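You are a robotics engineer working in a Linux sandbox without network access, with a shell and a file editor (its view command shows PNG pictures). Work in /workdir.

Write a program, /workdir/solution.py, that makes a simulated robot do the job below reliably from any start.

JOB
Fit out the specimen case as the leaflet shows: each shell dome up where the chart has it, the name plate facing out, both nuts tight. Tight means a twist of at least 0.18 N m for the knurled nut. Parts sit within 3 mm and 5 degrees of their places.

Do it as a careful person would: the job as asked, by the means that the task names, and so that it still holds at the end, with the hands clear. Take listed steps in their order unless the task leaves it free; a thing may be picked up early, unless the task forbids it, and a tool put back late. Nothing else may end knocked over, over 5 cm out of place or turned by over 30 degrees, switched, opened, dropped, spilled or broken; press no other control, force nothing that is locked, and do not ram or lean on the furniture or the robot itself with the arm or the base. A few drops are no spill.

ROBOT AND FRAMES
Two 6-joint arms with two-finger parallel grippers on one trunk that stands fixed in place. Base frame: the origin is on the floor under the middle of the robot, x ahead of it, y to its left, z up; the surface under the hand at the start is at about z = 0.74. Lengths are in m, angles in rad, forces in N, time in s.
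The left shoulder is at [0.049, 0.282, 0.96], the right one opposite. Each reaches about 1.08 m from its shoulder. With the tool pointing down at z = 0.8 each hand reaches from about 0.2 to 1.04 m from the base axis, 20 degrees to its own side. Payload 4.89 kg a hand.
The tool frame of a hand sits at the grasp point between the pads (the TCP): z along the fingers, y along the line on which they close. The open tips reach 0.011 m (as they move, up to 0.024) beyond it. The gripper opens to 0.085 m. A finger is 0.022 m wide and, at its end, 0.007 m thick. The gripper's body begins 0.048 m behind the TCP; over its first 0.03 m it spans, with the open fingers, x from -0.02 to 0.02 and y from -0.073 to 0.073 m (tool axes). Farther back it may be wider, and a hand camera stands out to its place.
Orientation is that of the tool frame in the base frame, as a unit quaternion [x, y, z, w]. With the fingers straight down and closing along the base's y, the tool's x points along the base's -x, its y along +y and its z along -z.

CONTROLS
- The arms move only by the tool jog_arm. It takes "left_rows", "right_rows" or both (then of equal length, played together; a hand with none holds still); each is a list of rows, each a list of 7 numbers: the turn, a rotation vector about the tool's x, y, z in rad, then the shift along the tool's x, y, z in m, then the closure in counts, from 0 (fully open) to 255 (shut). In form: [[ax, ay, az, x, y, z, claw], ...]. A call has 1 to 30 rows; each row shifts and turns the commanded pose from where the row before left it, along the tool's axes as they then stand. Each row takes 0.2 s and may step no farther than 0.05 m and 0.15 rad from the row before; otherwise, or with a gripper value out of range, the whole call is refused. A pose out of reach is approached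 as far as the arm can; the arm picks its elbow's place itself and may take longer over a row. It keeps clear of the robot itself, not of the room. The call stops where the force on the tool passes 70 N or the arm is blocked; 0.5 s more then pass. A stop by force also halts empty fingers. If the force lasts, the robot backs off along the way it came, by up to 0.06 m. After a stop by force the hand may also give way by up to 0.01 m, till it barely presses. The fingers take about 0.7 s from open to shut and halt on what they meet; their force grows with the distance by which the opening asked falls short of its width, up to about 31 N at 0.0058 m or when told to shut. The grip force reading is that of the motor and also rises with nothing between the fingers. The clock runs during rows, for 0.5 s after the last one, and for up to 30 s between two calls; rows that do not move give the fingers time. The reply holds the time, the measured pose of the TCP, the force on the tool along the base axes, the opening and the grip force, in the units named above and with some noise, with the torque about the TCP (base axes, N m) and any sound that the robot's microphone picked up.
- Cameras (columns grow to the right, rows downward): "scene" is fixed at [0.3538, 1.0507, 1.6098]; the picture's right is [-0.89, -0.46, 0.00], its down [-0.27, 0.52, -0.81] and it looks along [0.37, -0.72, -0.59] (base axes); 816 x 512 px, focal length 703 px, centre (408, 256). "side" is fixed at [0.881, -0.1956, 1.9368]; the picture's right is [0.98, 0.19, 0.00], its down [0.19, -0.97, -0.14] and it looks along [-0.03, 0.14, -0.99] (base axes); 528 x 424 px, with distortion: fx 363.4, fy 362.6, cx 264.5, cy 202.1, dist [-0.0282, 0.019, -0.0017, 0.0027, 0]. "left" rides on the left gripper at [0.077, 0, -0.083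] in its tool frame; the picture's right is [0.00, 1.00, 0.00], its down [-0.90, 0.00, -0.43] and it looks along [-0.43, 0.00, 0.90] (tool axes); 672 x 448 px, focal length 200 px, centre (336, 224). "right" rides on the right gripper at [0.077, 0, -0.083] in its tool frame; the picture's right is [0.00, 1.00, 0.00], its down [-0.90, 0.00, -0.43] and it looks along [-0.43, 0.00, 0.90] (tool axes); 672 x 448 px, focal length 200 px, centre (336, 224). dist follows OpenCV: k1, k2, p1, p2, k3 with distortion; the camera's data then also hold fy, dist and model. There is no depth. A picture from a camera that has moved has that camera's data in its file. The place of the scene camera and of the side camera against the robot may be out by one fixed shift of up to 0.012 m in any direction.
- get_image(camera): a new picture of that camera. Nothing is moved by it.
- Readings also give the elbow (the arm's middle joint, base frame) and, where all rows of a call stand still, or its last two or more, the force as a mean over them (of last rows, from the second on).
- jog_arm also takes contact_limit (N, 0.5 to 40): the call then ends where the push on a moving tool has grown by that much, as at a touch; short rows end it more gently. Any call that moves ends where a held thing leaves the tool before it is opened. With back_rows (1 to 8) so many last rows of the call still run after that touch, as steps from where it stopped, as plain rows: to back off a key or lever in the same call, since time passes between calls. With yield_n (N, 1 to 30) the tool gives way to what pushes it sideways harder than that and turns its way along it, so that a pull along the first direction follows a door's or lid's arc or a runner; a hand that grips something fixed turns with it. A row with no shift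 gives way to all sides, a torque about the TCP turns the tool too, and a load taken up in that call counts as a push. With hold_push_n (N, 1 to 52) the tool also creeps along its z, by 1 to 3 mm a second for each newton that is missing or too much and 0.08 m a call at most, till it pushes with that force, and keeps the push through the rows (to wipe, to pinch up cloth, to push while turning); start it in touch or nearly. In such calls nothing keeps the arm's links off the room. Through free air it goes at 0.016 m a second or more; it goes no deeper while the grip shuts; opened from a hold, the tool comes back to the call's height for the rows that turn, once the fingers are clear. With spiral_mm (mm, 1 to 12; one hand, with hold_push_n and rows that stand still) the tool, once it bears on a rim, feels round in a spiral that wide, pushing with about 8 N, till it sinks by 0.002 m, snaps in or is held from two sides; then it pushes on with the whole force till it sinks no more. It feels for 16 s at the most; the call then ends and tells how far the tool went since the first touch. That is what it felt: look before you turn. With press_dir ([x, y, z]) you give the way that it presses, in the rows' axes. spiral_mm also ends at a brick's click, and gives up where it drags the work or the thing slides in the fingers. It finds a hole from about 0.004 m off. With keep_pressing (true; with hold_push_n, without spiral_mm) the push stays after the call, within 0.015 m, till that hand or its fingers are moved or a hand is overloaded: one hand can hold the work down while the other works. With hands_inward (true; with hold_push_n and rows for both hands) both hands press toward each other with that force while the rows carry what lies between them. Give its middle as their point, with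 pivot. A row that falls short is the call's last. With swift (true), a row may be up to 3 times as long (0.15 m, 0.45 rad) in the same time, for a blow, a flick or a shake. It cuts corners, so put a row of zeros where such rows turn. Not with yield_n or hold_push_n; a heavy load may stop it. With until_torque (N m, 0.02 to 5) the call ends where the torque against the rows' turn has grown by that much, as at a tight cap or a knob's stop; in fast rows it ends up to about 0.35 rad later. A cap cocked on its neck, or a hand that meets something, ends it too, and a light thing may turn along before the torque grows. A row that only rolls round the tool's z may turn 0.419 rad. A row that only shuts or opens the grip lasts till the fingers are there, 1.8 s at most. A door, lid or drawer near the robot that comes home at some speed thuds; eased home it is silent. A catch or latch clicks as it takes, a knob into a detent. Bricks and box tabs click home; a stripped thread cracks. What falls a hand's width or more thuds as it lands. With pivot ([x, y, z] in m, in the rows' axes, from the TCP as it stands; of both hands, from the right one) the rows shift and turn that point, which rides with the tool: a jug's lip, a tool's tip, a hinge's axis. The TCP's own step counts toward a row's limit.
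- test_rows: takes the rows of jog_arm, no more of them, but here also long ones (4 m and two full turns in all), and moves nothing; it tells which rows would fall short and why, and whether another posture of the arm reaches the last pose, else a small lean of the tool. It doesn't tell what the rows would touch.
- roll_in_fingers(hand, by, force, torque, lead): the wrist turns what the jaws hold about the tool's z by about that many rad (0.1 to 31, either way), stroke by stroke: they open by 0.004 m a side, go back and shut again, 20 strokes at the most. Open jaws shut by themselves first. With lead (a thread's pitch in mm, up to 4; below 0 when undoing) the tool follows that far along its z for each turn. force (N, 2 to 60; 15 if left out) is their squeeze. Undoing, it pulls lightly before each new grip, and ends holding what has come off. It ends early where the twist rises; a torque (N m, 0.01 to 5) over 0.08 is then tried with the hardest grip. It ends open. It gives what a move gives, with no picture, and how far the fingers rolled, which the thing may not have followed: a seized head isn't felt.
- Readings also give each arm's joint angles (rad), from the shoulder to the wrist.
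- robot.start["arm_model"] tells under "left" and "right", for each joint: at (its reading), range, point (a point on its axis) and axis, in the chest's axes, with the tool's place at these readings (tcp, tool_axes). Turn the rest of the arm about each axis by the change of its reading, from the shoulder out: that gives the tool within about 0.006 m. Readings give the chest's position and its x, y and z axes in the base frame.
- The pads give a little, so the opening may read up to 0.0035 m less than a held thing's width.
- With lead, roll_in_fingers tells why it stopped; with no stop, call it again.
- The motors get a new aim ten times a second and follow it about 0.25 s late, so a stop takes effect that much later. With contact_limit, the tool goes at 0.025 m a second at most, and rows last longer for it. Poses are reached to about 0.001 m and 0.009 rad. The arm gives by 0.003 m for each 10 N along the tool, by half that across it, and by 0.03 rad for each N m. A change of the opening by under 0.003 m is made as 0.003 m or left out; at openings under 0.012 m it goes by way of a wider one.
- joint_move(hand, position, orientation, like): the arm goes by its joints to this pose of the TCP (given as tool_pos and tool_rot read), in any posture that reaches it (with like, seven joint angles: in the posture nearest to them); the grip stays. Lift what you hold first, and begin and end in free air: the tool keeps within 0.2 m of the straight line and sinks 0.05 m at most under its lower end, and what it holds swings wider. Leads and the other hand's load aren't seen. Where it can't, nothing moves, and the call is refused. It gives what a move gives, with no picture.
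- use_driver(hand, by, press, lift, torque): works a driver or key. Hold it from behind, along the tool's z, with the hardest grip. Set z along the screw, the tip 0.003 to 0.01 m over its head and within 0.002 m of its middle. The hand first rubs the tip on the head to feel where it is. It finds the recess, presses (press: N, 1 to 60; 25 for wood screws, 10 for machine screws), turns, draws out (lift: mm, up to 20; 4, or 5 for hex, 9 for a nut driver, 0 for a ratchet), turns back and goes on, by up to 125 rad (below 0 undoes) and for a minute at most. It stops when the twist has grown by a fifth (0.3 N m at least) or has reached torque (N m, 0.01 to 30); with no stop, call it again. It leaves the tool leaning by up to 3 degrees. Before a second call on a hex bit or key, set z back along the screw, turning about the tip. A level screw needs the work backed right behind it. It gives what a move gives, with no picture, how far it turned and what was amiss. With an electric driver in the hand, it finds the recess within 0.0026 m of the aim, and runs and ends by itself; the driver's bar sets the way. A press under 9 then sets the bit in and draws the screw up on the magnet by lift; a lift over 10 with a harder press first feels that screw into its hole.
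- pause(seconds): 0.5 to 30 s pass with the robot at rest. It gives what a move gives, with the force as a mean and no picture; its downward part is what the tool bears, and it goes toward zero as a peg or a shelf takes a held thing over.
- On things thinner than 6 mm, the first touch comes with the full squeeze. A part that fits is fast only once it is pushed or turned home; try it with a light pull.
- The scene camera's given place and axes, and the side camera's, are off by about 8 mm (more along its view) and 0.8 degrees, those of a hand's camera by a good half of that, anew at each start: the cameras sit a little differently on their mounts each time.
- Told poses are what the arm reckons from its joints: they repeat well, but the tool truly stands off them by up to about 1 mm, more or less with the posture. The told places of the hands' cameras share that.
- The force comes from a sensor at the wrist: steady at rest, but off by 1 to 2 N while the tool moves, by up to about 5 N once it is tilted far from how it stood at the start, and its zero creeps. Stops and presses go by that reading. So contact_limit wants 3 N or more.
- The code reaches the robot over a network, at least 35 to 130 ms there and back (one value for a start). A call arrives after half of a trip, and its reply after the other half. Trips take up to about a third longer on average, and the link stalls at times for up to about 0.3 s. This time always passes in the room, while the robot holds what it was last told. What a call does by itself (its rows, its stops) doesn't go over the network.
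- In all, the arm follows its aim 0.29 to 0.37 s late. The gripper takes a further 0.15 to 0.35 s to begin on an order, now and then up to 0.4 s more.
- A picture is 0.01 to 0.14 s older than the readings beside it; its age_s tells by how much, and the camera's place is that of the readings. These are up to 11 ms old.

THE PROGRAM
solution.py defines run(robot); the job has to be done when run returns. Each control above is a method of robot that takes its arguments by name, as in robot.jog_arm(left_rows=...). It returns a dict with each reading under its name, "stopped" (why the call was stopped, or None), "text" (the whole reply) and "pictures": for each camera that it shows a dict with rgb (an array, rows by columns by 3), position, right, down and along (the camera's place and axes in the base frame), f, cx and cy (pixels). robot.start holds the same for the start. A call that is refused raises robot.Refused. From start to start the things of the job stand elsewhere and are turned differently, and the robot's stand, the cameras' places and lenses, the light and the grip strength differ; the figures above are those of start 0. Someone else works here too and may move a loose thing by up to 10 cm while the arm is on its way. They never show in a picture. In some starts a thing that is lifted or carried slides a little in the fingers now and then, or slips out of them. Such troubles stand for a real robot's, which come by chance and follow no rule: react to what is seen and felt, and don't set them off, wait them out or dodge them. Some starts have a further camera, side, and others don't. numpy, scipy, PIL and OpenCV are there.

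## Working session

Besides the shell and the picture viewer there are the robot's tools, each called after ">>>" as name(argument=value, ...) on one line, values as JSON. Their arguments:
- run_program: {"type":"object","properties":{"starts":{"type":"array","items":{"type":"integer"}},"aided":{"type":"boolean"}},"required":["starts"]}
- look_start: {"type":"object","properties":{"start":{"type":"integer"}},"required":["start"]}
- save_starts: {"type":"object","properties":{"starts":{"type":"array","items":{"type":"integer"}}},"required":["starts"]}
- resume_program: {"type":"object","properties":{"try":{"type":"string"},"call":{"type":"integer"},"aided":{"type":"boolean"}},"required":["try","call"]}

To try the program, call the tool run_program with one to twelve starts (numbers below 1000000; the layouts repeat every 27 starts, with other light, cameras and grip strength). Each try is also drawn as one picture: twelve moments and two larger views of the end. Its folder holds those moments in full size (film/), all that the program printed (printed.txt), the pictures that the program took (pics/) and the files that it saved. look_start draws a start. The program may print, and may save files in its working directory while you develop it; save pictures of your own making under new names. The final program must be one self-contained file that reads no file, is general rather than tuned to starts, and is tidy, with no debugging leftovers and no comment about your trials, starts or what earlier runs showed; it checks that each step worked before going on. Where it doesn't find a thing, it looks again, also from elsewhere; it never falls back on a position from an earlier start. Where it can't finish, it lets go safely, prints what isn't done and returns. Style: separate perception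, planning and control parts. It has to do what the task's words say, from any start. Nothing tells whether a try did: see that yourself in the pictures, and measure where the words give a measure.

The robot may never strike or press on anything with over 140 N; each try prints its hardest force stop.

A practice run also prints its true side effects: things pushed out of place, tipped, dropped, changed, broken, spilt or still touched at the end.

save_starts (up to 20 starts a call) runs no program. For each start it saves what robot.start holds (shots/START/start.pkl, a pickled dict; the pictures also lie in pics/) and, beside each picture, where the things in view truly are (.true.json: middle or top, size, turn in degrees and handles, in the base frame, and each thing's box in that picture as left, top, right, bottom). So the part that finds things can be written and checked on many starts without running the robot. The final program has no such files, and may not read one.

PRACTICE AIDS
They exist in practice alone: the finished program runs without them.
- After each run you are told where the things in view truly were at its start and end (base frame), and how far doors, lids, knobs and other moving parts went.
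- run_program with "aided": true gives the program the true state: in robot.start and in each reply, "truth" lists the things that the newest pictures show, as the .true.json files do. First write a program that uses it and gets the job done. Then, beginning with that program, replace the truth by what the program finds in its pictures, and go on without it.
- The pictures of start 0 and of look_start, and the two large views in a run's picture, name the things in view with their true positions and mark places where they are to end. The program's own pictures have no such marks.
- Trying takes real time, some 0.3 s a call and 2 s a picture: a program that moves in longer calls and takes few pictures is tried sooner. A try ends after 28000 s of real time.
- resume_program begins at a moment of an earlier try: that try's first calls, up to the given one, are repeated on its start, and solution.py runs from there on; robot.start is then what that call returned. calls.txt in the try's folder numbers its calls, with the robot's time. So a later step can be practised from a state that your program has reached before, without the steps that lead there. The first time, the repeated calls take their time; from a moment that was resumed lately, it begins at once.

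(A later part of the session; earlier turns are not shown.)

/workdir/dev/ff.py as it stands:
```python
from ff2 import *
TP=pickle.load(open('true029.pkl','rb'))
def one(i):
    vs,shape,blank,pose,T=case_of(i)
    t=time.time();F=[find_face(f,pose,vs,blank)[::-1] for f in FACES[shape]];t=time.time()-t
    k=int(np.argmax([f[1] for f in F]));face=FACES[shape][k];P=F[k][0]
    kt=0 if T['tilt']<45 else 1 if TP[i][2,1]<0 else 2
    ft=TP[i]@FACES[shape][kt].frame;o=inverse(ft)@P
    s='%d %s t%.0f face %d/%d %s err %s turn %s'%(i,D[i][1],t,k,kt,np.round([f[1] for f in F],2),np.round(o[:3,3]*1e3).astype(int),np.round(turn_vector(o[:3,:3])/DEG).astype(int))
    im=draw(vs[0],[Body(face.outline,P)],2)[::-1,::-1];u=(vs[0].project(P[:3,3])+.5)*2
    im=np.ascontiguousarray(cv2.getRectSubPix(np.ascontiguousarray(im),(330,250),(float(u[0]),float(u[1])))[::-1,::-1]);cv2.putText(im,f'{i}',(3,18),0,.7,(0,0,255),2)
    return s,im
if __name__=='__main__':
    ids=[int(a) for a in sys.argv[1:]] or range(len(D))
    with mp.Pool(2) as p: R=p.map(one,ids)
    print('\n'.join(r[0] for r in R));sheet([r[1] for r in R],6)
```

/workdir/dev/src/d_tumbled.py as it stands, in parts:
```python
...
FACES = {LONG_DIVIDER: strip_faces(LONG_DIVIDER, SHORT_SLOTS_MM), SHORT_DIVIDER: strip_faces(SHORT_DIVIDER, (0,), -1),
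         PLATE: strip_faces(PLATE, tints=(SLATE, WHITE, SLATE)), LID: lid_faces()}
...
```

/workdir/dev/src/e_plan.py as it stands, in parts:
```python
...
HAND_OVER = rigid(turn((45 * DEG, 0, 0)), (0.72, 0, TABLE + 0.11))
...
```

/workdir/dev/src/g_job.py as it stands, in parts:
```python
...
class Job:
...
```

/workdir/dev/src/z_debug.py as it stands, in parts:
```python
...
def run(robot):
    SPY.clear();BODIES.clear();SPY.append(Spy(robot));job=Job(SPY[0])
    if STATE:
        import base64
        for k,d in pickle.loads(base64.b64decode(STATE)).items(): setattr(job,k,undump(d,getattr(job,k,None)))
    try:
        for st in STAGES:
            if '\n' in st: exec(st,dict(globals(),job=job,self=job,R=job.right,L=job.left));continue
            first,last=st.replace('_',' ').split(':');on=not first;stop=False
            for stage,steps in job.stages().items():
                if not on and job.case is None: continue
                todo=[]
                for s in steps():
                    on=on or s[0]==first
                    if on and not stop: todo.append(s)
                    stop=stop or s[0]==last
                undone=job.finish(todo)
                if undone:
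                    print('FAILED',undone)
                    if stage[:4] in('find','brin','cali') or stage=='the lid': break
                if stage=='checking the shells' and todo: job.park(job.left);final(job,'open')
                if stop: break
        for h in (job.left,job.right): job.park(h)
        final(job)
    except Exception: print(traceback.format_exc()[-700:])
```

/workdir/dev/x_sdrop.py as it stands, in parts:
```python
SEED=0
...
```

>>> run_program(starts=[0,1,2,4,5,7,10,12], aided=true)

```text
start 0: the program ran to its end; ended at 0 s after 0 calls; force stops 0; side effects: none; picture: runs/030_start0/film.png
truly, at the start (base frame, m): specimen case middle [0.901, -0.05, 0.767], turned -90.0 degrees; long divider middle [0.812, -0.284, 0.761], turned -5.0 degrees; short divider middle [0.922, -0.4, 0.761], turned -95.0 degrees; short divider middle [0.88, -0.396, 0.761], turned -95.0 degrees; short divider middle [0.838, -0.392, 0.761], turned -95.0 degrees; short divider middle [0.796, -0.388, 0.761], turned -95.0 degrees; name plate middle [0.733, -0.382, 0.762], turned -95.0 degrees; fan scallop middle [0.645, 0.409, 0.746], turned -157.0 degrees; young paua middle [0.854, 0.272, 0.747], turned -160.0 degrees; rock mussel middle [0.808, 0.39, 0.747], turned 52.0 degrees; ribbed cockle middle [0.879, 0.18, 0.748], turned 41.0 degrees; sea urchin middle [0.781, 0.246, 0.75], turned 57.0 degrees; spotted cowrie middle [0.654, 0.238, 0.75], turned 173.0 degrees; turban snail middle [0.712, 0.423, 0.752], turned 104.0 degrees; violet snail middle [0.688, 0.299, 0.75], turned -143.0 degrees; cushion star middle [0.914, 0.395, 0.746], turned 99.0 degrees
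truly, at the end (base frame, m): specimen case middle [0.901, -0.05, 0.767], turned -90.0 degrees; long divider middle [0.812, -0.284, 0.761], turned -5.0 degrees; short divider middle [0.922, -0.4, 0.761], turned -95.0 degrees; short divider middle [0.88, -0.396, 0.761], turned -95.0 degrees; short divider middle [0.838, -0.392, 0.761], turned -95.0 degrees; short divider middle [0.796, -0.388, 0.761], turned -95.0 degrees; name plate middle [0.733, -0.382, 0.762], turned -95.0 degrees; fan scallop middle [0.645, 0.409, 0.746], turned -157.0 degrees; young paua middle [0.854, 0.272, 0.747], turned -160.0 degrees; rock mussel middle [0.808, 0.39, 0.747], turned 52.0 degrees; ribbed cockle middle [0.879, 0.18, 0.748], turned 41.0 degrees; sea urchin middle [0.781, 0.246, 0.75], turned 57.0 degrees; spotted cowrie middle [0.654, 0.238, 0.75], turned 173.0 degrees; turban snail middle [0.712, 0.423, 0.752], turned 104.0 degrees; violet snail middle [0.688, 0.299, 0.75], turned -143.0 degrees; cushion star middle [0.914, 0.395, 0.746], turned 99.0 degrees
0 Traceback (most recent call last):
  File "solution.py", line 2102, in run
    if '\n' in st: exec(st,dict(globals(),job=job,self=job,R=job.right,L=job.left));continue
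                   ~~~~^^^^^^^^^^^^^^^^^^^^^^^^^^^^^^^^^^^^^^^^^^^^^^^^^^^^^^^^^^^^
  File "<string>", line 2, in <module>
AttributeError: 'NoneType' object has no attribute 'pose'

start 1: the program ran to its end; ended at 0 s after 0 calls; force stops 0; side effects: none; picture: runs/030_start1/film.png
truly, at the start (base frame, m): specimen case middle [0.901, -0.15, 0.767], turned -90.0 degrees; long divider middle [0.84, -0.397, 0.761], turned 6.0 degrees; short divider middle [0.97, -0.488, 0.761], turned -84.0 degrees; short divider middle [0.928, -0.493, 0.761], turned -84.0 degrees; short divider middle [0.887, -0.497, 0.761], turned -84.0 degrees; short divider middle [0.845, -0.502, 0.761], turned -84.0 degrees; name plate middle [0.781, -0.509, 0.762], turned -84.0 degrees; fan scallop middle [0.996, 0.308, 0.746], turned -157.0 degrees; young paua middle [0.992, 0.1, 0.747], turned -123.0 degrees; rock mussel middle [0.871, 0.379, 0.747], turned 152.0 degrees; ribbed cockle middle [0.846, 0.278, 0.748], turned -149.0 degrees; sea urchin middle [0.928, 0.115, 0.75], turned 93.0 degrees; spotted cowrie middle [0.744, 0.13, 0.75], turned 136.0 degrees; turban snail middle [0.738, 0.292, 0.752], turned 6.0 degrees; violet snail middle [1.038, -0.055, 0.75], turned 86.0 degrees; cushion star middle [0.835, 0.152, 0.746], turned -178.0 degrees
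truly, at the end (base frame, m): specimen case middle [0.901, -0.15, 0.767], turned -90.0 degrees; long divider middle [0.84, -0.397, 0.761], turned 6.0 degrees; short divider middle [0.97, -0.488, 0.761], turned -84.0 degrees; short divider middle [0.928, -0.493, 0.761], turned -84.0 degrees; short divider middle [0.887, -0.497, 0.761], turned -84.0 degrees; short divider middle [0.845, -0.502, 0.761], turned -84.0 degrees; name plate middle [0.781, -0.509, 0.762], turned -84.0 degrees; fan scallop middle [0.996, 0.308, 0.746], turned -157.0 degrees; young paua middle [0.992, 0.1, 0.747], turned -123.0 degrees; rock mussel middle [0.871, 0.379, 0.747], turned 152.0 degrees; ribbed cockle middle [0.846, 0.278, 0.748], turned -149.0 degrees; sea urchin middle [0.928, 0.115, 0.75], turned 93.0 degrees; spotted cowrie middle [0.744, 0.13, 0.75], turned 136.0 degrees; turban snail middle [0.738, 0.292, 0.752], turned 6.0 degrees; violet snail middle [1.038, -0.055, 0.75], turned 86.0 degrees; cushion star middle [0.835, 0.152, 0.746], turned -178.0 degrees
0 Traceback (most recent call last):
  File "solution.py", line 2102, in run
    if '\n' in st: exec(st,dict(globals(),job=job,self=job,R=job.right,L=job.left));continue
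                   ~~~~^^^^^^^^^^^^^^^^^^^^^^^^^^^^^^^^^^^^^^^^^^^^^^^^^^^^^^^^^^^^
  File "<string>", line 2, in <module>
AttributeError: 'NoneType' object has no attribute 'pose'

start 2: the program ran to its end; ended at 0 s after 0 calls; force stops 0; side effects: none; picture: runs/030_start2/film.png
truly, at the start (base frame, m): specimen case middle [0.9, 0.038, 0.767], turned -89.0 degrees; long divider middle [0.829, -0.192, 0.761], turned -1.0 degrees; short divider middle [0.948, -0.299, 0.761], turned -91.0 degrees; short divider middle [0.906, -0.298, 0.761], turned -91.0 degrees; short divider middle [0.864, -0.298, 0.761], turned -91.0 degrees; short divider middle [0.822, -0.297, 0.761], turned -91.0 degrees; name plate middle [0.758, -0.296, 0.762], turned -91.0 degrees; fan scallop middle [0.832, 0.301, 0.746], turned -50.0 degrees; young paua middle [0.973, 0.528, 0.747], turned 84.0 degrees; rock mussel middle [0.735, 0.327, 0.747], turned 79.0 degrees; ribbed cockle middle [0.706, 0.589, 0.748], turned -23.0 degrees; sea urchin middle [0.883, 0.39, 0.75], turned -26.0 degrees; spotted cowrie middle [0.821, 0.537, 0.75], turned -81.0 degrees; turban snail middle [0.956, 0.322, 0.752], turned 134.0 degrees; violet snail middle [0.886, 0.477, 0.75], turned 77.0 degrees; cushion star middle [0.657, 0.284, 0.746], turned -45.0 degrees
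truly, at the end (base frame, m): specimen case middle [0.9, 0.038, 0.767], turned -89.0 degrees; long divider middle [0.829, -0.192, 0.761], turned -1.0 degrees; short divider middle [0.948, -0.299, 0.761], turned -91.0 degrees; short divider middle [0.906, -0.298, 0.761], turned -91.0 degrees; short divider middle [0.864, -0.298, 0.761], turned -91.0 degrees; short divider middle [0.822, -0.297, 0.761], turned -91.0 degrees; name plate middle [0.758, -0.296, 0.762], turned -91.0 degrees; fan scallop middle [0.832, 0.301, 0.746], turned -50.0 degrees; young paua middle [0.973, 0.528, 0.747], turned 84.0 degrees; rock mussel middle [0.735, 0.327, 0.747], turned 79.0 degrees; ribbed cockle middle [0.706, 0.589, 0.748], turned -23.0 degrees; sea urchin middle [0.883, 0.39, 0.75], turned -26.0 degrees; spotted cowrie middle [0.821, 0.537, 0.75], turned -81.0 degrees; turban snail middle [0.956, 0.322, 0.752], turned 134.0 degrees; violet snail middle [0.886, 0.477, 0.75], turned 77.0 degrees; cushion star middle [0.657, 0.284, 0.746], turned -45.0 degrees
0 Traceback (most recent call last):
  File "solution.py", line 2102, in run
    if '\n' in st: exec(st,dict(globals(),job=job,self=job,R=job.right,L=job.left));continue
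                   ~~~~^^^^^^^^^^^^^^^^^^^^^^^^^^^^^^^^^^^^^^^^^^^^^^^^^^^^^^^^^^^^
  File "<string>", line 2, in <module>
AttributeError: 'NoneType' object has no attribute 'pose'

start 4: the program ran to its end; ended at 0 s after 0 calls; force stops 0; side effects: none; picture: runs/030_start4/film.png
truly, at the start (base frame, m): specimen case middle [0.896, -0.08, 0.767], turned -90.0 degrees; long divider middle [0.835, -0.322, 0.761], turned 6.0 degrees; short divider middle [0.966, -0.413, 0.761], turned -84.0 degrees; short divider middle [0.924, -0.418, 0.761], turned -84.0 degrees; short divider middle [0.882, -0.422, 0.761], turned -84.0 degrees; short divider middle [0.841, -0.427, 0.761], turned -84.0 degrees; name plate middle [0.777, -0.434, 0.762], turned -84.0 degrees; fan scallop middle [0.755, 0.323, 0.746], turned 87.0 degrees; young paua middle [0.973, 0.175, 0.747], turned 2.0 degrees; rock mussel middle [0.926, 0.453, 0.747], turned 52.0 degrees; ribbed cockle middle [0.817, 0.244, 0.748], turned -69.0 degrees; sea urchin middle [0.659, 0.268, 0.75], turned 76.0 degrees; spotted cowrie middle [0.715, 0.191, 0.75], turned -13.0 degrees; turban snail middle [0.904, 0.209, 0.752], turned 18.0 degrees; violet snail middle [0.855, 0.3, 0.75], turned 179.0 degrees; cushion star middle [0.972, 0.306, 0.746], turned -101.0 degrees
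truly, at the end (base frame, m): specimen case middle [0.896, -0.08, 0.767], turned -90.0 degrees; long divider middle [0.835, -0.322, 0.761], turned 6.0 degrees; short divider middle [0.966, -0.413, 0.761], turned -84.0 degrees; short divider middle [0.924, -0.418, 0.761], turned -84.0 degrees; short divider middle [0.882, -0.422, 0.761], turned -84.0 degrees; short divider middle [0.841, -0.427, 0.761], turned -84.0 degrees; name plate middle [0.777, -0.434, 0.762], turned -84.0 degrees; fan scallop middle [0.755, 0.323, 0.746], turned 87.0 degrees; young paua middle [0.973, 0.175, 0.747], turned 2.0 degrees; rock mussel middle [0.926, 0.453, 0.747], turned 52.0 degrees; ribbed cockle middle [0.817, 0.244, 0.748], turned -69.0 degrees; sea urchin middle [0.659, 0.268, 0.75], turned 76.0 degrees; spotted cowrie middle [0.715, 0.191, 0.75], turned -13.0 degrees; turban snail middle [0.904, 0.209, 0.752], turned 18.0 degrees; violet snail middle [0.855, 0.3, 0.75], turned 179.0 degrees; cushion star middle [0.972, 0.306, 0.746], turned -101.0 degrees
0 Traceback (most recent call last):
  File "solution.py", line 2102, in run
    if '\n' in st: exec(st,dict(globals(),job=job,self=job,R=job.right,L=job.left));continue
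                   ~~~~^^^^^^^^^^^^^^^^^^^^^^^^^^^^^^^^^^^^^^^^^^^^^^^^^^^^^^^^^^^^
  File "<string>", line 2, in <module>
AttributeError: 'NoneType' object has no attribute 'pose'

start 5: the program ran to its end; ended at 0 s after 0 calls; force stops 0; side effects: none; picture: runs/030_start5/film.png
truly, at the start (base frame, m): specimen case middle [0.926, -0.141, 0.767], turned 95.0 degrees; long divider middle [0.825, -0.424, 0.761], turned -17.0 degrees; short divider middle [0.909, -0.56, 0.761], turned -107.0 degrees; short divider middle [0.868, -0.547, 0.761], turned -107.0 degrees; short divider middle [0.828, -0.535, 0.761], turned -107.0 degrees; short divider middle [0.788, -0.522, 0.761], turned -107.0 degrees; name plate middle [0.727, -0.503, 0.762], turned -107.0 degrees; fan scallop middle [0.796, 0.269, 0.746], turned 9.0 degrees; young paua middle [0.874, 0.189, 0.747], turned -36.0 degrees; rock mussel middle [0.975, 0.206, 0.747], turned 173.0 degrees; ribbed cockle middle [0.647, 0.166, 0.748], turned -47.0 degrees; sea urchin middle [0.865, 0.092, 0.75], turned 119.0 degrees; spotted cowrie middle [0.721, 0.187, 0.75], turned -162.0 degrees; turban snail middle [0.799, 0.153, 0.752], turned -163.0 degrees; violet snail middle [0.789, 0.342, 0.75], turned 34.0 degrees; cushion star middle [0.712, 0.25, 0.746], turned 123.0 degrees
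truly, at the end (base frame, m): specimen case middle [0.926, -0.141, 0.767], turned 95.0 degrees; long divider middle [0.825, -0.424, 0.761], turned -17.0 degrees; short divider middle [0.909, -0.56, 0.761], turned -107.0 degrees; short divider middle [0.868, -0.547, 0.761], turned -107.0 degrees; short divider middle [0.828, -0.535, 0.761], turned -107.0 degrees; short divider middle [0.788, -0.522, 0.761], turned -107.0 degrees; name plate middle [0.727, -0.503, 0.762], turned -107.0 degrees; fan scallop middle [0.796, 0.269, 0.746], turned 9.0 degrees; young paua middle [0.874, 0.189, 0.747], turned -36.0 degrees; rock mussel middle [0.975, 0.206, 0.747], turned 173.0 degrees; ribbed cockle middle [0.647, 0.166, 0.748], turned -47.0 degrees; sea urchin middle [0.865, 0.092, 0.75], turned 119.0 degrees; spotted cowrie middle [0.721, 0.187, 0.75], turned -162.0 degrees; turban snail middle [0.799, 0.153, 0.752], turned -163.0 degrees; violet snail middle [0.789, 0.342, 0.75], turned 34.0 degrees; cushion star middle [0.712, 0.25, 0.746], turned 123.0 degrees
0 Traceback (most recent call last):
  File "solution.py", line 2102, in run
    if '\n' in st: exec(st,dict(globals(),job=job,self=job,R=job.right,L=job.left));continue
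                   ~~~~^^^^^^^^^^^^^^^^^^^^^^^^^^^^^^^^^^^^^^^^^^^^^^^^^^^^^^^^^^^^
  File "<string>", line 2, in <module>
AttributeError: 'NoneType' object has no attribute 'pose'

start 7: the program ran to its end; ended at 0 s after 0 calls; force stops 0; side effects: none; picture: runs/030_start7/film.png
truly, at the start (base frame, m): specimen case middle [0.911, -0.024, 0.767], turned -91.0 degrees; long divider middle [0.852, -0.278, 0.761], turned -1.0 degrees; short divider middle [0.969, -0.386, 0.761], turned -91.0 degrees; short divider middle [0.927, -0.385, 0.761], turned -91.0 degrees; short divider middle [0.885, -0.384, 0.761], turned -91.0 degrees; short divider middle [0.843, -0.383, 0.761], turned -91.0 degrees; name plate middle [0.779, -0.381, 0.762], turned -91.0 degrees; fan scallop middle [1.013, 0.204, 0.746], turned -109.0 degrees; young paua middle [0.758, 0.402, 0.747], turned -155.0 degrees; rock mussel middle [0.841, 0.239, 0.747], turned -100.0 degrees; ribbed cockle middle [0.972, 0.474, 0.748], turned -53.0 degrees; sea urchin middle [0.762, 0.32, 0.75], turned 149.0 degrees; spotted cowrie middle [0.908, 0.302, 0.75], turned 37.0 degrees; turban snail middle [0.859, 0.4, 0.752], turned -17.0 degrees; violet snail middle [1.001, 0.313, 0.75], turned -67.0 degrees; cushion star middle [0.654, 0.373, 0.746], turned 86.0 degrees
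truly, at the end (base frame, m): specimen case middle [0.911, -0.024, 0.767], turned -91.0 degrees; long divider middle [0.852, -0.278, 0.761], turned -1.0 degrees; short divider middle [0.969, -0.386, 0.761], turned -91.0 degrees; short divider middle [0.927, -0.385, 0.761], turned -91.0 degrees; short divider middle [0.885, -0.384, 0.761], turned -91.0 degrees; short divider middle [0.843, -0.383, 0.761], turned -91.0 degrees; name plate middle [0.779, -0.381, 0.762], turned -91.0 degrees; fan scallop middle [1.013, 0.204, 0.746], turned -109.0 degrees; young paua middle [0.758, 0.402, 0.747], turned -155.0 degrees; rock mussel middle [0.841, 0.239, 0.747], turned -100.0 degrees; ribbed cockle middle [0.972, 0.474, 0.748], turned -53.0 degrees; sea urchin middle [0.762, 0.32, 0.75], turned 149.0 degrees; spotted cowrie middle [0.908, 0.302, 0.75], turned 37.0 degrees; turban snail middle [0.859, 0.4, 0.752], turned -17.0 degrees; violet snail middle [1.001, 0.313, 0.75], turned -67.0 degrees; cushion star middle [0.654, 0.373, 0.746], turned 86.0 degrees
0 Traceback (most recent call last):
  File "solution.py", line 2102, in run
    if '\n' in st: exec(st,dict(globals(),job=job,self=job,R=job.right,L=job.left));continue
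                   ~~~~^^^^^^^^^^^^^^^^^^^^^^^^^^^^^^^^^^^^^^^^^^^^^^^^^^^^^^^^^^^^
  File "<string>", line 2, in <module>
AttributeError: 'NoneType' object has no attribute 'pose'

start 10: the program ran to its end; ended at 0 s after 0 calls; force stops 0; side effects: none; picture: runs/030_start10/film.png
truly, at the start (base frame, m): specimen case middle [0.901, 0.05, 0.767], turned -90.0 degrees; long divider middle [0.815, -0.195, 0.761], turned 0.0 degrees; short divider middle [0.935, -0.3, 0.761], turned -90.0 degrees; short divider middle [0.893, -0.3, 0.761], turned -90.0 degrees; short divider middle [0.851, -0.3, 0.761], turned -90.0 degrees; short divider middle [0.809, -0.3, 0.761], turned -90.0 degrees; name plate middle [0.745, -0.3, 0.762], turned -90.0 degrees; fan scallop middle [0.666, 0.511, 0.746], turned 67.0 degrees; young paua middle [0.809, 0.386, 0.747], turned -137.0 degrees; rock mussel middle [0.746, 0.518, 0.747], turned 163.0 degrees; ribbed cockle middle [0.949, 0.276, 0.748], turned -41.0 degrees; sea urchin middle [0.881, 0.531, 0.75], turned -122.0 degrees; spotted cowrie middle [0.893, 0.414, 0.75], turned 123.0 degrees; turban snail middle [0.641, 0.399, 0.752], turned 19.0 degrees; violet snail middle [0.735, 0.322, 0.75], turned 31.0 degrees; cushion star middle [0.813, 0.313, 0.746], turned -77.0 degrees
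truly, at the end (base frame, m): specimen case middle [0.901, 0.05, 0.767], turned -90.0 degrees; long divider middle [0.815, -0.195, 0.761], turned 0.0 degrees; short divider middle [0.935, -0.3, 0.761], turned -90.0 degrees; short divider middle [0.893, -0.3, 0.761], turned -90.0 degrees; short divider middle [0.851, -0.3, 0.761], turned -90.0 degrees; short divider middle [0.809, -0.3, 0.761], turned -90.0 degrees; name plate middle [0.745, -0.3, 0.762], turned -90.0 degrees; fan scallop middle [0.666, 0.511, 0.746], turned 67.0 degrees; young paua middle [0.809, 0.386, 0.747], turned -137.0 degrees; rock mussel middle [0.746, 0.518, 0.747], turned 163.0 degrees; ribbed cockle middle [0.949, 0.276, 0.748], turned -41.0 degrees; sea urchin middle [0.881, 0.531, 0.75], turned -122.0 degrees; spotted cowrie middle [0.893, 0.414, 0.75], turned 123.0 degrees; turban snail middle [0.641, 0.399, 0.752], turned 19.0 degrees; violet snail middle [0.735, 0.322, 0.75], turned 31.0 degrees; cushion star middle [0.813, 0.313, 0.746], turned -77.0 degrees
0 Traceback (most recent call last):
  File "solution.py", line 2102, in run
    if '\n' in st: exec(st,dict(globals(),job=job,self=job,R=job.right,L=job.left));continue
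                   ~~~~^^^^^^^^^^^^^^^^^^^^^^^^^^^^^^^^^^^^^^^^^^^^^^^^^^^^^^^^^^^^
  File "<string>", line 2, in <module>
AttributeError: 'NoneType' object has no attribute 'pose'

start 12: the program ran to its end; ended at 0 s after 0 calls; force stops 0; side effects: none; picture: runs/030_start12/film.png
truly, at the start (base frame, m): specimen case middle [0.931, -0.067, 0.767], turned -86.0 degrees; long divider middle [0.822, -0.289, 0.761], turned 0.0 degrees; short divider middle [0.941, -0.395, 0.761], turned -90.0 degrees; short divider middle [0.899, -0.395, 0.761], turned -90.0 degrees; short divider middle [0.857, -0.394, 0.761], turned -90.0 degrees; short divider middle [0.815, -0.394, 0.761], turned -90.0 degrees; name plate middle [0.751, -0.394, 0.762], turned -90.0 degrees; fan scallop middle [0.807, 0.208, 0.746], turned -122.0 degrees; young paua middle [0.949, 0.39, 0.747], turned 9.0 degrees; rock mussel middle [0.707, 0.386, 0.747], turned 58.0 degrees; ribbed cockle middle [0.674, 0.202, 0.748], turned -15.0 degrees; sea urchin middle [0.83, 0.367, 0.75], turned -138.0 degrees; spotted cowrie middle [0.665, 0.316, 0.75], turned 104.0 degrees; turban snail middle [0.859, 0.497, 0.752], turned 67.0 degrees; violet snail middle [0.992, 0.328, 0.75], turned 34.0 degrees; cushion star middle [0.999, 0.236, 0.746], turned -130.0 degrees
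truly, at the end (base frame, m): specimen case middle [0.931, -0.067, 0.767], turned -86.0 degrees; long divider middle [0.822, -0.289, 0.761], turned 0.0 degrees; short divider middle [0.941, -0.395, 0.761], turned -90.0 degrees; short divider middle [0.899, -0.395, 0.761], turned -90.0 degrees; short divider middle [0.857, -0.394, 0.761], turned -90.0 degrees; short divider middle [0.815, -0.394, 0.761], turned -90.0 degrees; name plate middle [0.751, -0.394, 0.762], turned -90.0 degrees; fan scallop middle [0.807, 0.208, 0.746], turned -122.0 degrees; young paua middle [0.949, 0.39, 0.747], turned 9.0 degrees; rock mussel middle [0.707, 0.386, 0.747], turned 58.0 degrees; ribbed cockle middle [0.674, 0.202, 0.748], turned -15.0 degrees; sea urchin middle [0.83, 0.367, 0.75], turned -138.0 degrees; spotted cowrie middle [0.665, 0.316, 0.75], turned 104.0 degrees; turban snail middle [0.859, 0.497, 0.752], turned 67.0 degrees; violet snail middle [0.992, 0.328, 0.75], turned 34.0 degrees; cushion star middle [0.999, 0.236, 0.746], turned -130.0 degrees
0 Traceback (most recent call last):
  File "solution.py", line 2102, in run
    if '\n' in st: exec(st,dict(globals(),job=job,self=job,R=job.right,L=job.left));continue
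                   ~~~~^^^^^^^^^^^^^^^^^^^^^^^^^^^^^^^^^^^^^^^^^^^^^^^^^^^^^^^^^^^^
  File "<string>", line 2, in <module>
AttributeError: 'NoneType' object has no attribute 'pose'
```

```bash
cd /workdir/dev; sed -i "s/if not on and job.case is None: continue/if 'shells' in stage and job.case is None: continue/" src/z_debug.py; python3 build.py survey:survey,@x_sdrop.py
```

```text
(no output)
```

>>> run_program(starts=[0,1,4,5,7,12], aided=true)

```text
start 0: the program ran to its end; ended at 616 s after 291 calls; force stops 0; side effects: none; picture: runs/031_start0/film.png
truly, at the start (base frame, m): specimen case middle [0.901, -0.05, 0.767], turned -90.0 degrees; long divider middle [0.812, -0.284, 0.761], turned -5.0 degrees; short divider middle [0.922, -0.4, 0.761], turned -95.0 degrees; short divider middle [0.88, -0.396, 0.761], turned -95.0 degrees; short divider middle [0.838, -0.392, 0.761], turned -95.0 degrees; short divider middle [0.796, -0.388, 0.761], turned -95.0 degrees; name plate middle [0.733, -0.382, 0.762], turned -95.0 degrees; fan scallop middle [0.645, 0.409, 0.746], turned -157.0 degrees; young paua middle [0.854, 0.272, 0.747], turned -160.0 degrees; rock mussel middle [0.808, 0.39, 0.747], turned 52.0 degrees; ribbed cockle middle [0.879, 0.18, 0.748], turned 41.0 degrees; sea urchin middle [0.781, 0.246, 0.75], turned 57.0 degrees; spotted cowrie middle [0.654, 0.238, 0.75], turned 173.0 degrees; turban snail middle [0.712, 0.423, 0.752], turned 104.0 degrees; violet snail middle [0.688, 0.299, 0.75], turned -143.0 degrees; cushion star middle [0.914, 0.395, 0.746], turned 99.0 degrees
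truly, at the end (base frame, m): specimen case middle [0.697, -0.043, 0.767], turned -89.0 degrees; long divider middle [0.7, -0.042, 0.761], turned 91.0 degrees; short divider middle [0.702, -0.14, 0.761], turned -179.0 degrees; short divider middle [0.701, -0.075, 0.761], turned 1.0 degrees; short divider middle [0.7, -0.01, 0.761], turned 1.0 degrees; short divider middle [0.698, 0.055, 0.761], turned 1.0 degrees; name plate middle [0.619, -0.044, 0.762], turned -89.0 degrees; fan scallop middle [0.645, 0.409, 0.746], turned -157.0 degrees; young paua middle [0.854, 0.272, 0.747], turned -160.0 degrees; rock mussel middle [0.808, 0.39, 0.747], turned 52.0 degrees; ribbed cockle middle [0.879, 0.18, 0.748], turned 41.0 degrees; sea urchin middle [0.781, 0.246, 0.75], turned 57.0 degrees; spotted cowrie middle [0.654, 0.238, 0.75], turned 173.0 degrees; turban snail middle [0.712, 0.423, 0.752], turned 104.0 degrees; violet snail middle [0.688, 0.299, 0.75], turned -143.0 degrees; cushion star middle [0.914, 0.395, 0.746], turned 99.0 degrees
180 short 4: the fingers found no room beside a fallen part

start 1: the program ran to its end; ended at 758 s after 356 calls; force stops 0; side effects: none; picture: runs/031_start1/film.png
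truly, at the start (base frame, m): specimen case middle [0.901, -0.15, 0.767], turned -90.0 degrees; long divider middle [0.84, -0.397, 0.761], turned 6.0 degrees; short divider middle [0.97, -0.488, 0.761], turned -84.0 degrees; short divider middle [0.928, -0.493, 0.761], turned -84.0 degrees; short divider middle [0.887, -0.497, 0.761], turned -84.0 degrees; short divider middle [0.845, -0.502, 0.761], turned -84.0 degrees; name plate middle [0.781, -0.509, 0.762], turned -84.0 degrees; fan scallop middle [0.996, 0.308, 0.746], turned -157.0 degrees; young paua middle [0.992, 0.1, 0.747], turned -123.0 degrees; rock mussel middle [0.871, 0.379, 0.747], turned 152.0 degrees; ribbed cockle middle [0.846, 0.278, 0.748], turned -149.0 degrees; sea urchin middle [0.928, 0.115, 0.75], turned 93.0 degrees; spotted cowrie middle [0.744, 0.13, 0.75], turned 136.0 degrees; turban snail middle [0.738, 0.292, 0.752], turned 6.0 degrees; violet snail middle [1.038, -0.055, 0.75], turned 86.0 degrees; cushion star middle [0.835, 0.152, 0.746], turned -178.0 degrees
truly, at the end (base frame, m): specimen case middle [0.717, -0.156, 0.767], turned -89.0 degrees; long divider middle [0.72, -0.156, 0.761], turned 91.0 degrees; short divider middle [0.853, -0.401, 0.753], turned -57.0 degrees; short divider middle [0.721, -0.188, 0.761], turned 1.0 degrees; short divider middle [0.719, -0.123, 0.761], turned -179.0 degrees; short divider middle [0.718, -0.058, 0.761], turned -179.0 degrees; name plate middle [0.639, -0.158, 0.762], turned -89.0 degrees; fan scallop middle [0.996, 0.308, 0.746], turned -157.0 degrees; young paua middle [0.992, 0.1, 0.747], turned -123.0 degrees; rock mussel middle [0.871, 0.379, 0.747], turned 152.0 degrees; ribbed cockle middle [0.846, 0.278, 0.748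], turned -149.0 degrees; sea urchin middle [0.928, 0.115, 0.75], turned 93.0 degrees; spotted cowrie middle [0.744, 0.13, 0.75], turned 136.0 degrees; turban snail middle [0.738, 0.292, 0.752], turned 6.0 degrees; violet snail middle [1.038, -0.055, 0.75], turned 86.0 degrees; cushion star middle [0.835, 0.152, 0.746], turned -178.0 degrees
229 short 4: the place for a fallen part is out of reach
239 short 4: the place for a fallen part is out of reach
249 short 4: the place for a fallen part is out of reach
259 short 4: the place for a fallen part is out of reach
269 short 4: the place for a fallen part is out of reach
279 short 4: the place for a fallen part is out of reach
281 FAILED short 4

start 4: the program ran to its end; ended at 740 s after 349 calls; force stops 0; side effects: none; picture: runs/031_start4/film.png
truly, at the start (base frame, m): specimen case middle [0.896, -0.08, 0.767], turned -90.0 degrees; long divider middle [0.835, -0.322, 0.761], turned 6.0 degrees; short divider middle [0.966, -0.413, 0.761], turned -84.0 degrees; short divider middle [0.924, -0.418, 0.761], turned -84.0 degrees; short divider middle [0.882, -0.422, 0.761], turned -84.0 degrees; short divider middle [0.841, -0.427, 0.761], turned -84.0 degrees; name plate middle [0.777, -0.434, 0.762], turned -84.0 degrees; fan scallop middle [0.755, 0.323, 0.746], turned 87.0 degrees; young paua middle [0.973, 0.175, 0.747], turned 2.0 degrees; rock mussel middle [0.926, 0.453, 0.747], turned 52.0 degrees; ribbed cockle middle [0.817, 0.244, 0.748], turned -69.0 degrees; sea urchin middle [0.659, 0.268, 0.75], turned 76.0 degrees; spotted cowrie middle [0.715, 0.191, 0.75], turned -13.0 degrees; turban snail middle [0.904, 0.209, 0.752], turned 18.0 degrees; violet snail middle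 [0.855, 0.3, 0.75], turned 179.0 degrees; cushion star middle [0.972, 0.306, 0.746], turned -101.0 degrees
truly, at the end (base frame, m): specimen case middle [0.707, -0.05, 0.767], turned -87.0 degrees; long divider middle [0.711, -0.049, 0.761], turned 93.0 degrees; short divider middle [0.716, -0.146, 0.761], turned 3.0 degrees; short divider middle [0.712, -0.082, 0.761], turned -177.0 degrees; short divider middle [0.709, -0.017, 0.761], turned 3.0 degrees; short divider middle [0.704, 0.048, 0.761], turned -177.0 degrees; name plate middle [0.723, -0.307, 0.746], turned -105.0 degrees; fan scallop middle [0.755, 0.323, 0.746], turned 87.0 degrees; young paua middle [0.973, 0.175, 0.747], turned 2.0 degrees; rock mussel middle [0.926, 0.453, 0.747], turned 52.0 degrees; ribbed cockle middle [0.817, 0.244, 0.748], turned -69.0 degrees; sea urchin middle [0.659, 0.268, 0.75], turned 76.0 degrees; spotted cowrie middle [0.715, 0.191, 0.75], turned -13.0 degrees; turban snail middle [0.904, 0.209, 0.752], turned 18.0 degrees; violet snail middle [0.855, 0.3, 0.75], turned 179.0 degrees; cushion star middle [0.972, 0.306, 0.746], turned -101.0 degrees
251 plate: the fingers found no room beside a fallen part
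263 plate: the fingers found no room beside a fallen part
275 plate: the fingers found no room beside a fallen part
287 plate: the fingers found no room beside a fallen part
299 plate: the fingers found no room beside a fallen part
311 plate: the fingers found no room beside a fallen part
313 FAILED plate

start 5: the program ran to its end; ended at 800 s after 384 calls; force stops 0; side effects: none; picture: runs/031_start5/film.png
truly, at the start (base frame, m): specimen case middle [0.926, -0.141, 0.767], turned 95.0 degrees; long divider middle [0.825, -0.424, 0.761], turned -17.0 degrees; short divider middle [0.909, -0.56, 0.761], turned -107.0 degrees; short divider middle [0.868, -0.547, 0.761], turned -107.0 degrees; short divider middle [0.828, -0.535, 0.761], turned -107.0 degrees; short divider middle [0.788, -0.522, 0.761], turned -107.0 degrees; name plate middle [0.727, -0.503, 0.762], turned -107.0 degrees; fan scallop middle [0.796, 0.269, 0.746], turned 9.0 degrees; young paua middle [0.874, 0.189, 0.747], turned -36.0 degrees; rock mussel middle [0.975, 0.206, 0.747], turned 173.0 degrees; ribbed cockle middle [0.647, 0.166, 0.748], turned -47.0 degrees; sea urchin middle [0.865, 0.092, 0.75], turned 119.0 degrees; spotted cowrie middle [0.721, 0.187, 0.75], turned -162.0 degrees; turban snail middle [0.799, 0.153, 0.752], turned -163.0 degrees; violet snail middle [0.789, 0.342, 0.75], turned 34.0 degrees; cushion star middle [0.712, 0.25, 0.746], turned 123.0 degrees
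truly, at the end (base frame, m): specimen case middle [0.719, -0.129, 0.767], turned 91.0 degrees; long divider middle [0.715, -0.128, 0.761], turned -89.0 degrees; short divider middle [0.884, -0.537, 0.755], turned -108.0 degrees; short divider middle [0.715, -0.161, 0.761], turned 1.0 degrees; short divider middle [0.715, -0.096, 0.761], turned -179.0 degrees; short divider middle [0.714, -0.031, 0.761], turned -179.0 degrees; name plate middle [0.797, -0.127, 0.762], turned 91.0 degrees; fan scallop middle [0.796, 0.269, 0.746], turned 9.0 degrees; young paua middle [0.874, 0.189, 0.747], turned -36.0 degrees; rock mussel middle [0.975, 0.206, 0.747], turned 173.0 degrees; ribbed cockle middle [0.647, 0.166, 0.748], turned -47.0 degrees; sea urchin middle [0.865, 0.092, 0.75], turned 119.0 degrees; spotted cowrie middle [0.721, 0.187, 0.75], turned -162.0 degrees; turban snail middle [0.799, 0.153, 0.752], turned -163.0 degrees; violet snail middle [0.789, 0.342, 0.75], turned 34.0 degrees; cushion star middle [0.712, 0.25, 0.746], turned 123.0 degrees
170 short 2: the right hand missed its grip
185 short 2: the right hand was stopped in row 3 (right hand): the held thing left the tool; the commanded pose is now the measured one
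260 short 4: the fingers found no room beside a fallen part
270 short 4: the fingers found no room beside a fallen part
280 short 4: the fingers found no room beside a fallen part
290 short 4: the fingers found no room beside a fallen part
300 short 4: the fingers found no room beside a fallen part
310 short 4: the fingers found no room beside a fallen part
312 FAILED short 4

start 7: the program ran to its end; ended at 902 s after 408 calls; force stops 0; side effects: none; picture: runs/031_start7/film.png
truly, at the start (base frame, m): specimen case middle [0.911, -0.024, 0.767], turned -91.0 degrees; long divider middle [0.852, -0.278, 0.761], turned -1.0 degrees; short divider middle [0.969, -0.386, 0.761], turned -91.0 degrees; short divider middle [0.927, -0.385, 0.761], turned -91.0 degrees; short divider middle [0.885, -0.384, 0.761], turned -91.0 degrees; short divider middle [0.843, -0.383, 0.761], turned -91.0 degrees; name plate middle [0.779, -0.381, 0.762], turned -91.0 degrees; fan scallop middle [1.013, 0.204, 0.746], turned -109.0 degrees; young paua middle [0.758, 0.402, 0.747], turned -155.0 degrees; rock mussel middle [0.841, 0.239, 0.747], turned -100.0 degrees; ribbed cockle middle [0.972, 0.474, 0.748], turned -53.0 degrees; sea urchin middle [0.762, 0.32, 0.75], turned 149.0 degrees; spotted cowrie middle [0.908, 0.302, 0.75], turned 37.0 degrees; turban snail middle [0.859, 0.4, 0.752], turned -17.0 degrees; violet snail middle [1.001, 0.313, 0.75], turned -67.0 degrees; cushion star middle [0.654, 0.373, 0.746], turned 86.0 degrees
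truly, at the end (base frame, m): specimen case middle [0.709, -0.041, 0.767], turned -87.0 degrees; long divider middle [0.712, -0.041, 0.761], turned -87.0 degrees; short divider middle [0.947, -0.376, 0.755], turned -92.0 degrees; short divider middle [0.714, -0.073, 0.761], turned 3.0 degrees; short divider middle [0.71, -0.008, 0.761], turned 3.0 degrees; short divider middle [0.707, 0.056, 0.761], turned -177.0 degrees; name plate middle [0.743, -0.285, 0.747], turned -92.0 degrees; fan scallop middle [1.013, 0.204, 0.746], turned -109.0 degrees; young paua middle [0.758, 0.402, 0.747], turned -155.0 degrees; rock mussel middle [0.841, 0.239, 0.747], turned -100.0 degrees; ribbed cockle middle [0.972, 0.474, 0.748], turned -53.0 degrees; sea urchin middle [0.762, 0.32, 0.75], turned 149.0 degrees; spotted cowrie middle [0.908, 0.302, 0.75], turned 37.0 degrees; turban snail middle [0.859, 0.4, 0.752], turned -17.0 degrees; violet snail middle [1.001, 0.313, 0.75], turned -67.0 degrees; cushion star middle [0.654, 0.373, 0.746], turned 86.0 degrees
242 short 4: the fingers found no room beside a fallen part
252 short 4: the fingers found no room beside a fallen part
262 short 4: the fingers found no room beside a fallen part
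272 short 4: the fingers found no room beside a fallen part
282 short 4: the fingers found no room beside a fallen part
292 short 4: the fingers found no room beside a fallen part
294 FAILED short 4
311 plate: the fingers found no room beside a fallen part
323 plate: the fingers found no room beside a fallen part
335 plate: the fingers found no room beside a fallen part
347 plate: the fingers found no room beside a fallen part
359 plate: the fingers found no room beside a fallen part
371 plate: the fingers found no room beside a fallen part
373 FAILED plate

start 12: the program ran to its end; ended at 579 s after 279 calls; force stops 0; side effects: none; picture: runs/031_start12/film.png
truly, at the start (base frame, m): specimen case middle [0.931, -0.067, 0.767], turned -86.0 degrees; long divider middle [0.822, -0.289, 0.761], turned 0.0 degrees; short divider middle [0.941, -0.395, 0.761], turned -90.0 degrees; short divider middle [0.899, -0.395, 0.761], turned -90.0 degrees; short divider middle [0.857, -0.394, 0.761], turned -90.0 degrees; short divider middle [0.815, -0.394, 0.761], turned -90.0 degrees; name plate middle [0.751, -0.394, 0.762], turned -90.0 degrees; fan scallop middle [0.807, 0.208, 0.746], turned -122.0 degrees; young paua middle [0.949, 0.39, 0.747], turned 9.0 degrees; rock mussel middle [0.707, 0.386, 0.747], turned 58.0 degrees; ribbed cockle middle [0.674, 0.202, 0.748], turned -15.0 degrees; sea urchin middle [0.83, 0.367, 0.75], turned -138.0 degrees; spotted cowrie middle [0.665, 0.316, 0.75], turned 104.0 degrees; turban snail middle [0.859, 0.497, 0.752], turned 67.0 degrees; violet snail middle [0.992, 0.328, 0.75], turned 34.0 degrees; cushion star middle [0.999, 0.236, 0.746], turned -130.0 degrees
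truly, at the end (base frame, m): specimen case middle [0.712, -0.05, 0.767], turned -91.0 degrees; long divider middle [0.823, -0.309, 0.755], turned 0.0 degrees; short divider middle [0.714, -0.148, 0.761], turned -1.0 degrees; short divider middle [0.714, -0.083, 0.761], turned -1.0 degrees; short divider middle [0.715, -0.018, 0.761], turned -1.0 degrees; short divider middle [0.716, 0.047, 0.761], turned -1.0 degrees; name plate middle [0.633, -0.049, 0.762], turned -91.0 degrees; fan scallop middle [0.807, 0.208, 0.746], turned -122.0 degrees; young paua middle [0.949, 0.39, 0.747], turned 9.0 degrees; rock mussel middle [0.707, 0.386, 0.747], turned 58.0 degrees; ribbed cockle middle [0.674, 0.202, 0.748], turned -15.0 degrees; sea urchin middle [0.83, 0.367, 0.75], turned -138.0 degrees; spotted cowrie middle [0.665, 0.316, 0.75], turned 104.0 degrees; turban snail middle [0.859, 0.497, 0.752], turned 67.0 degrees; violet snail middle [0.992, 0.328, 0.75], turned 34.0 degrees; cushion star middle [0.999, 0.236, 0.746], turned -130.0 degrees
76 long: the fingers found no room beside a fallen part
86 long: the fingers found no room beside a fallen part
96 long: the fingers found no room beside a fallen part
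106 long: the fingers found no room beside a fallen part
116 long: the fingers found no room beside a fallen part
126 long: the fingers found no room beside a fallen part
128 FAILED long
```

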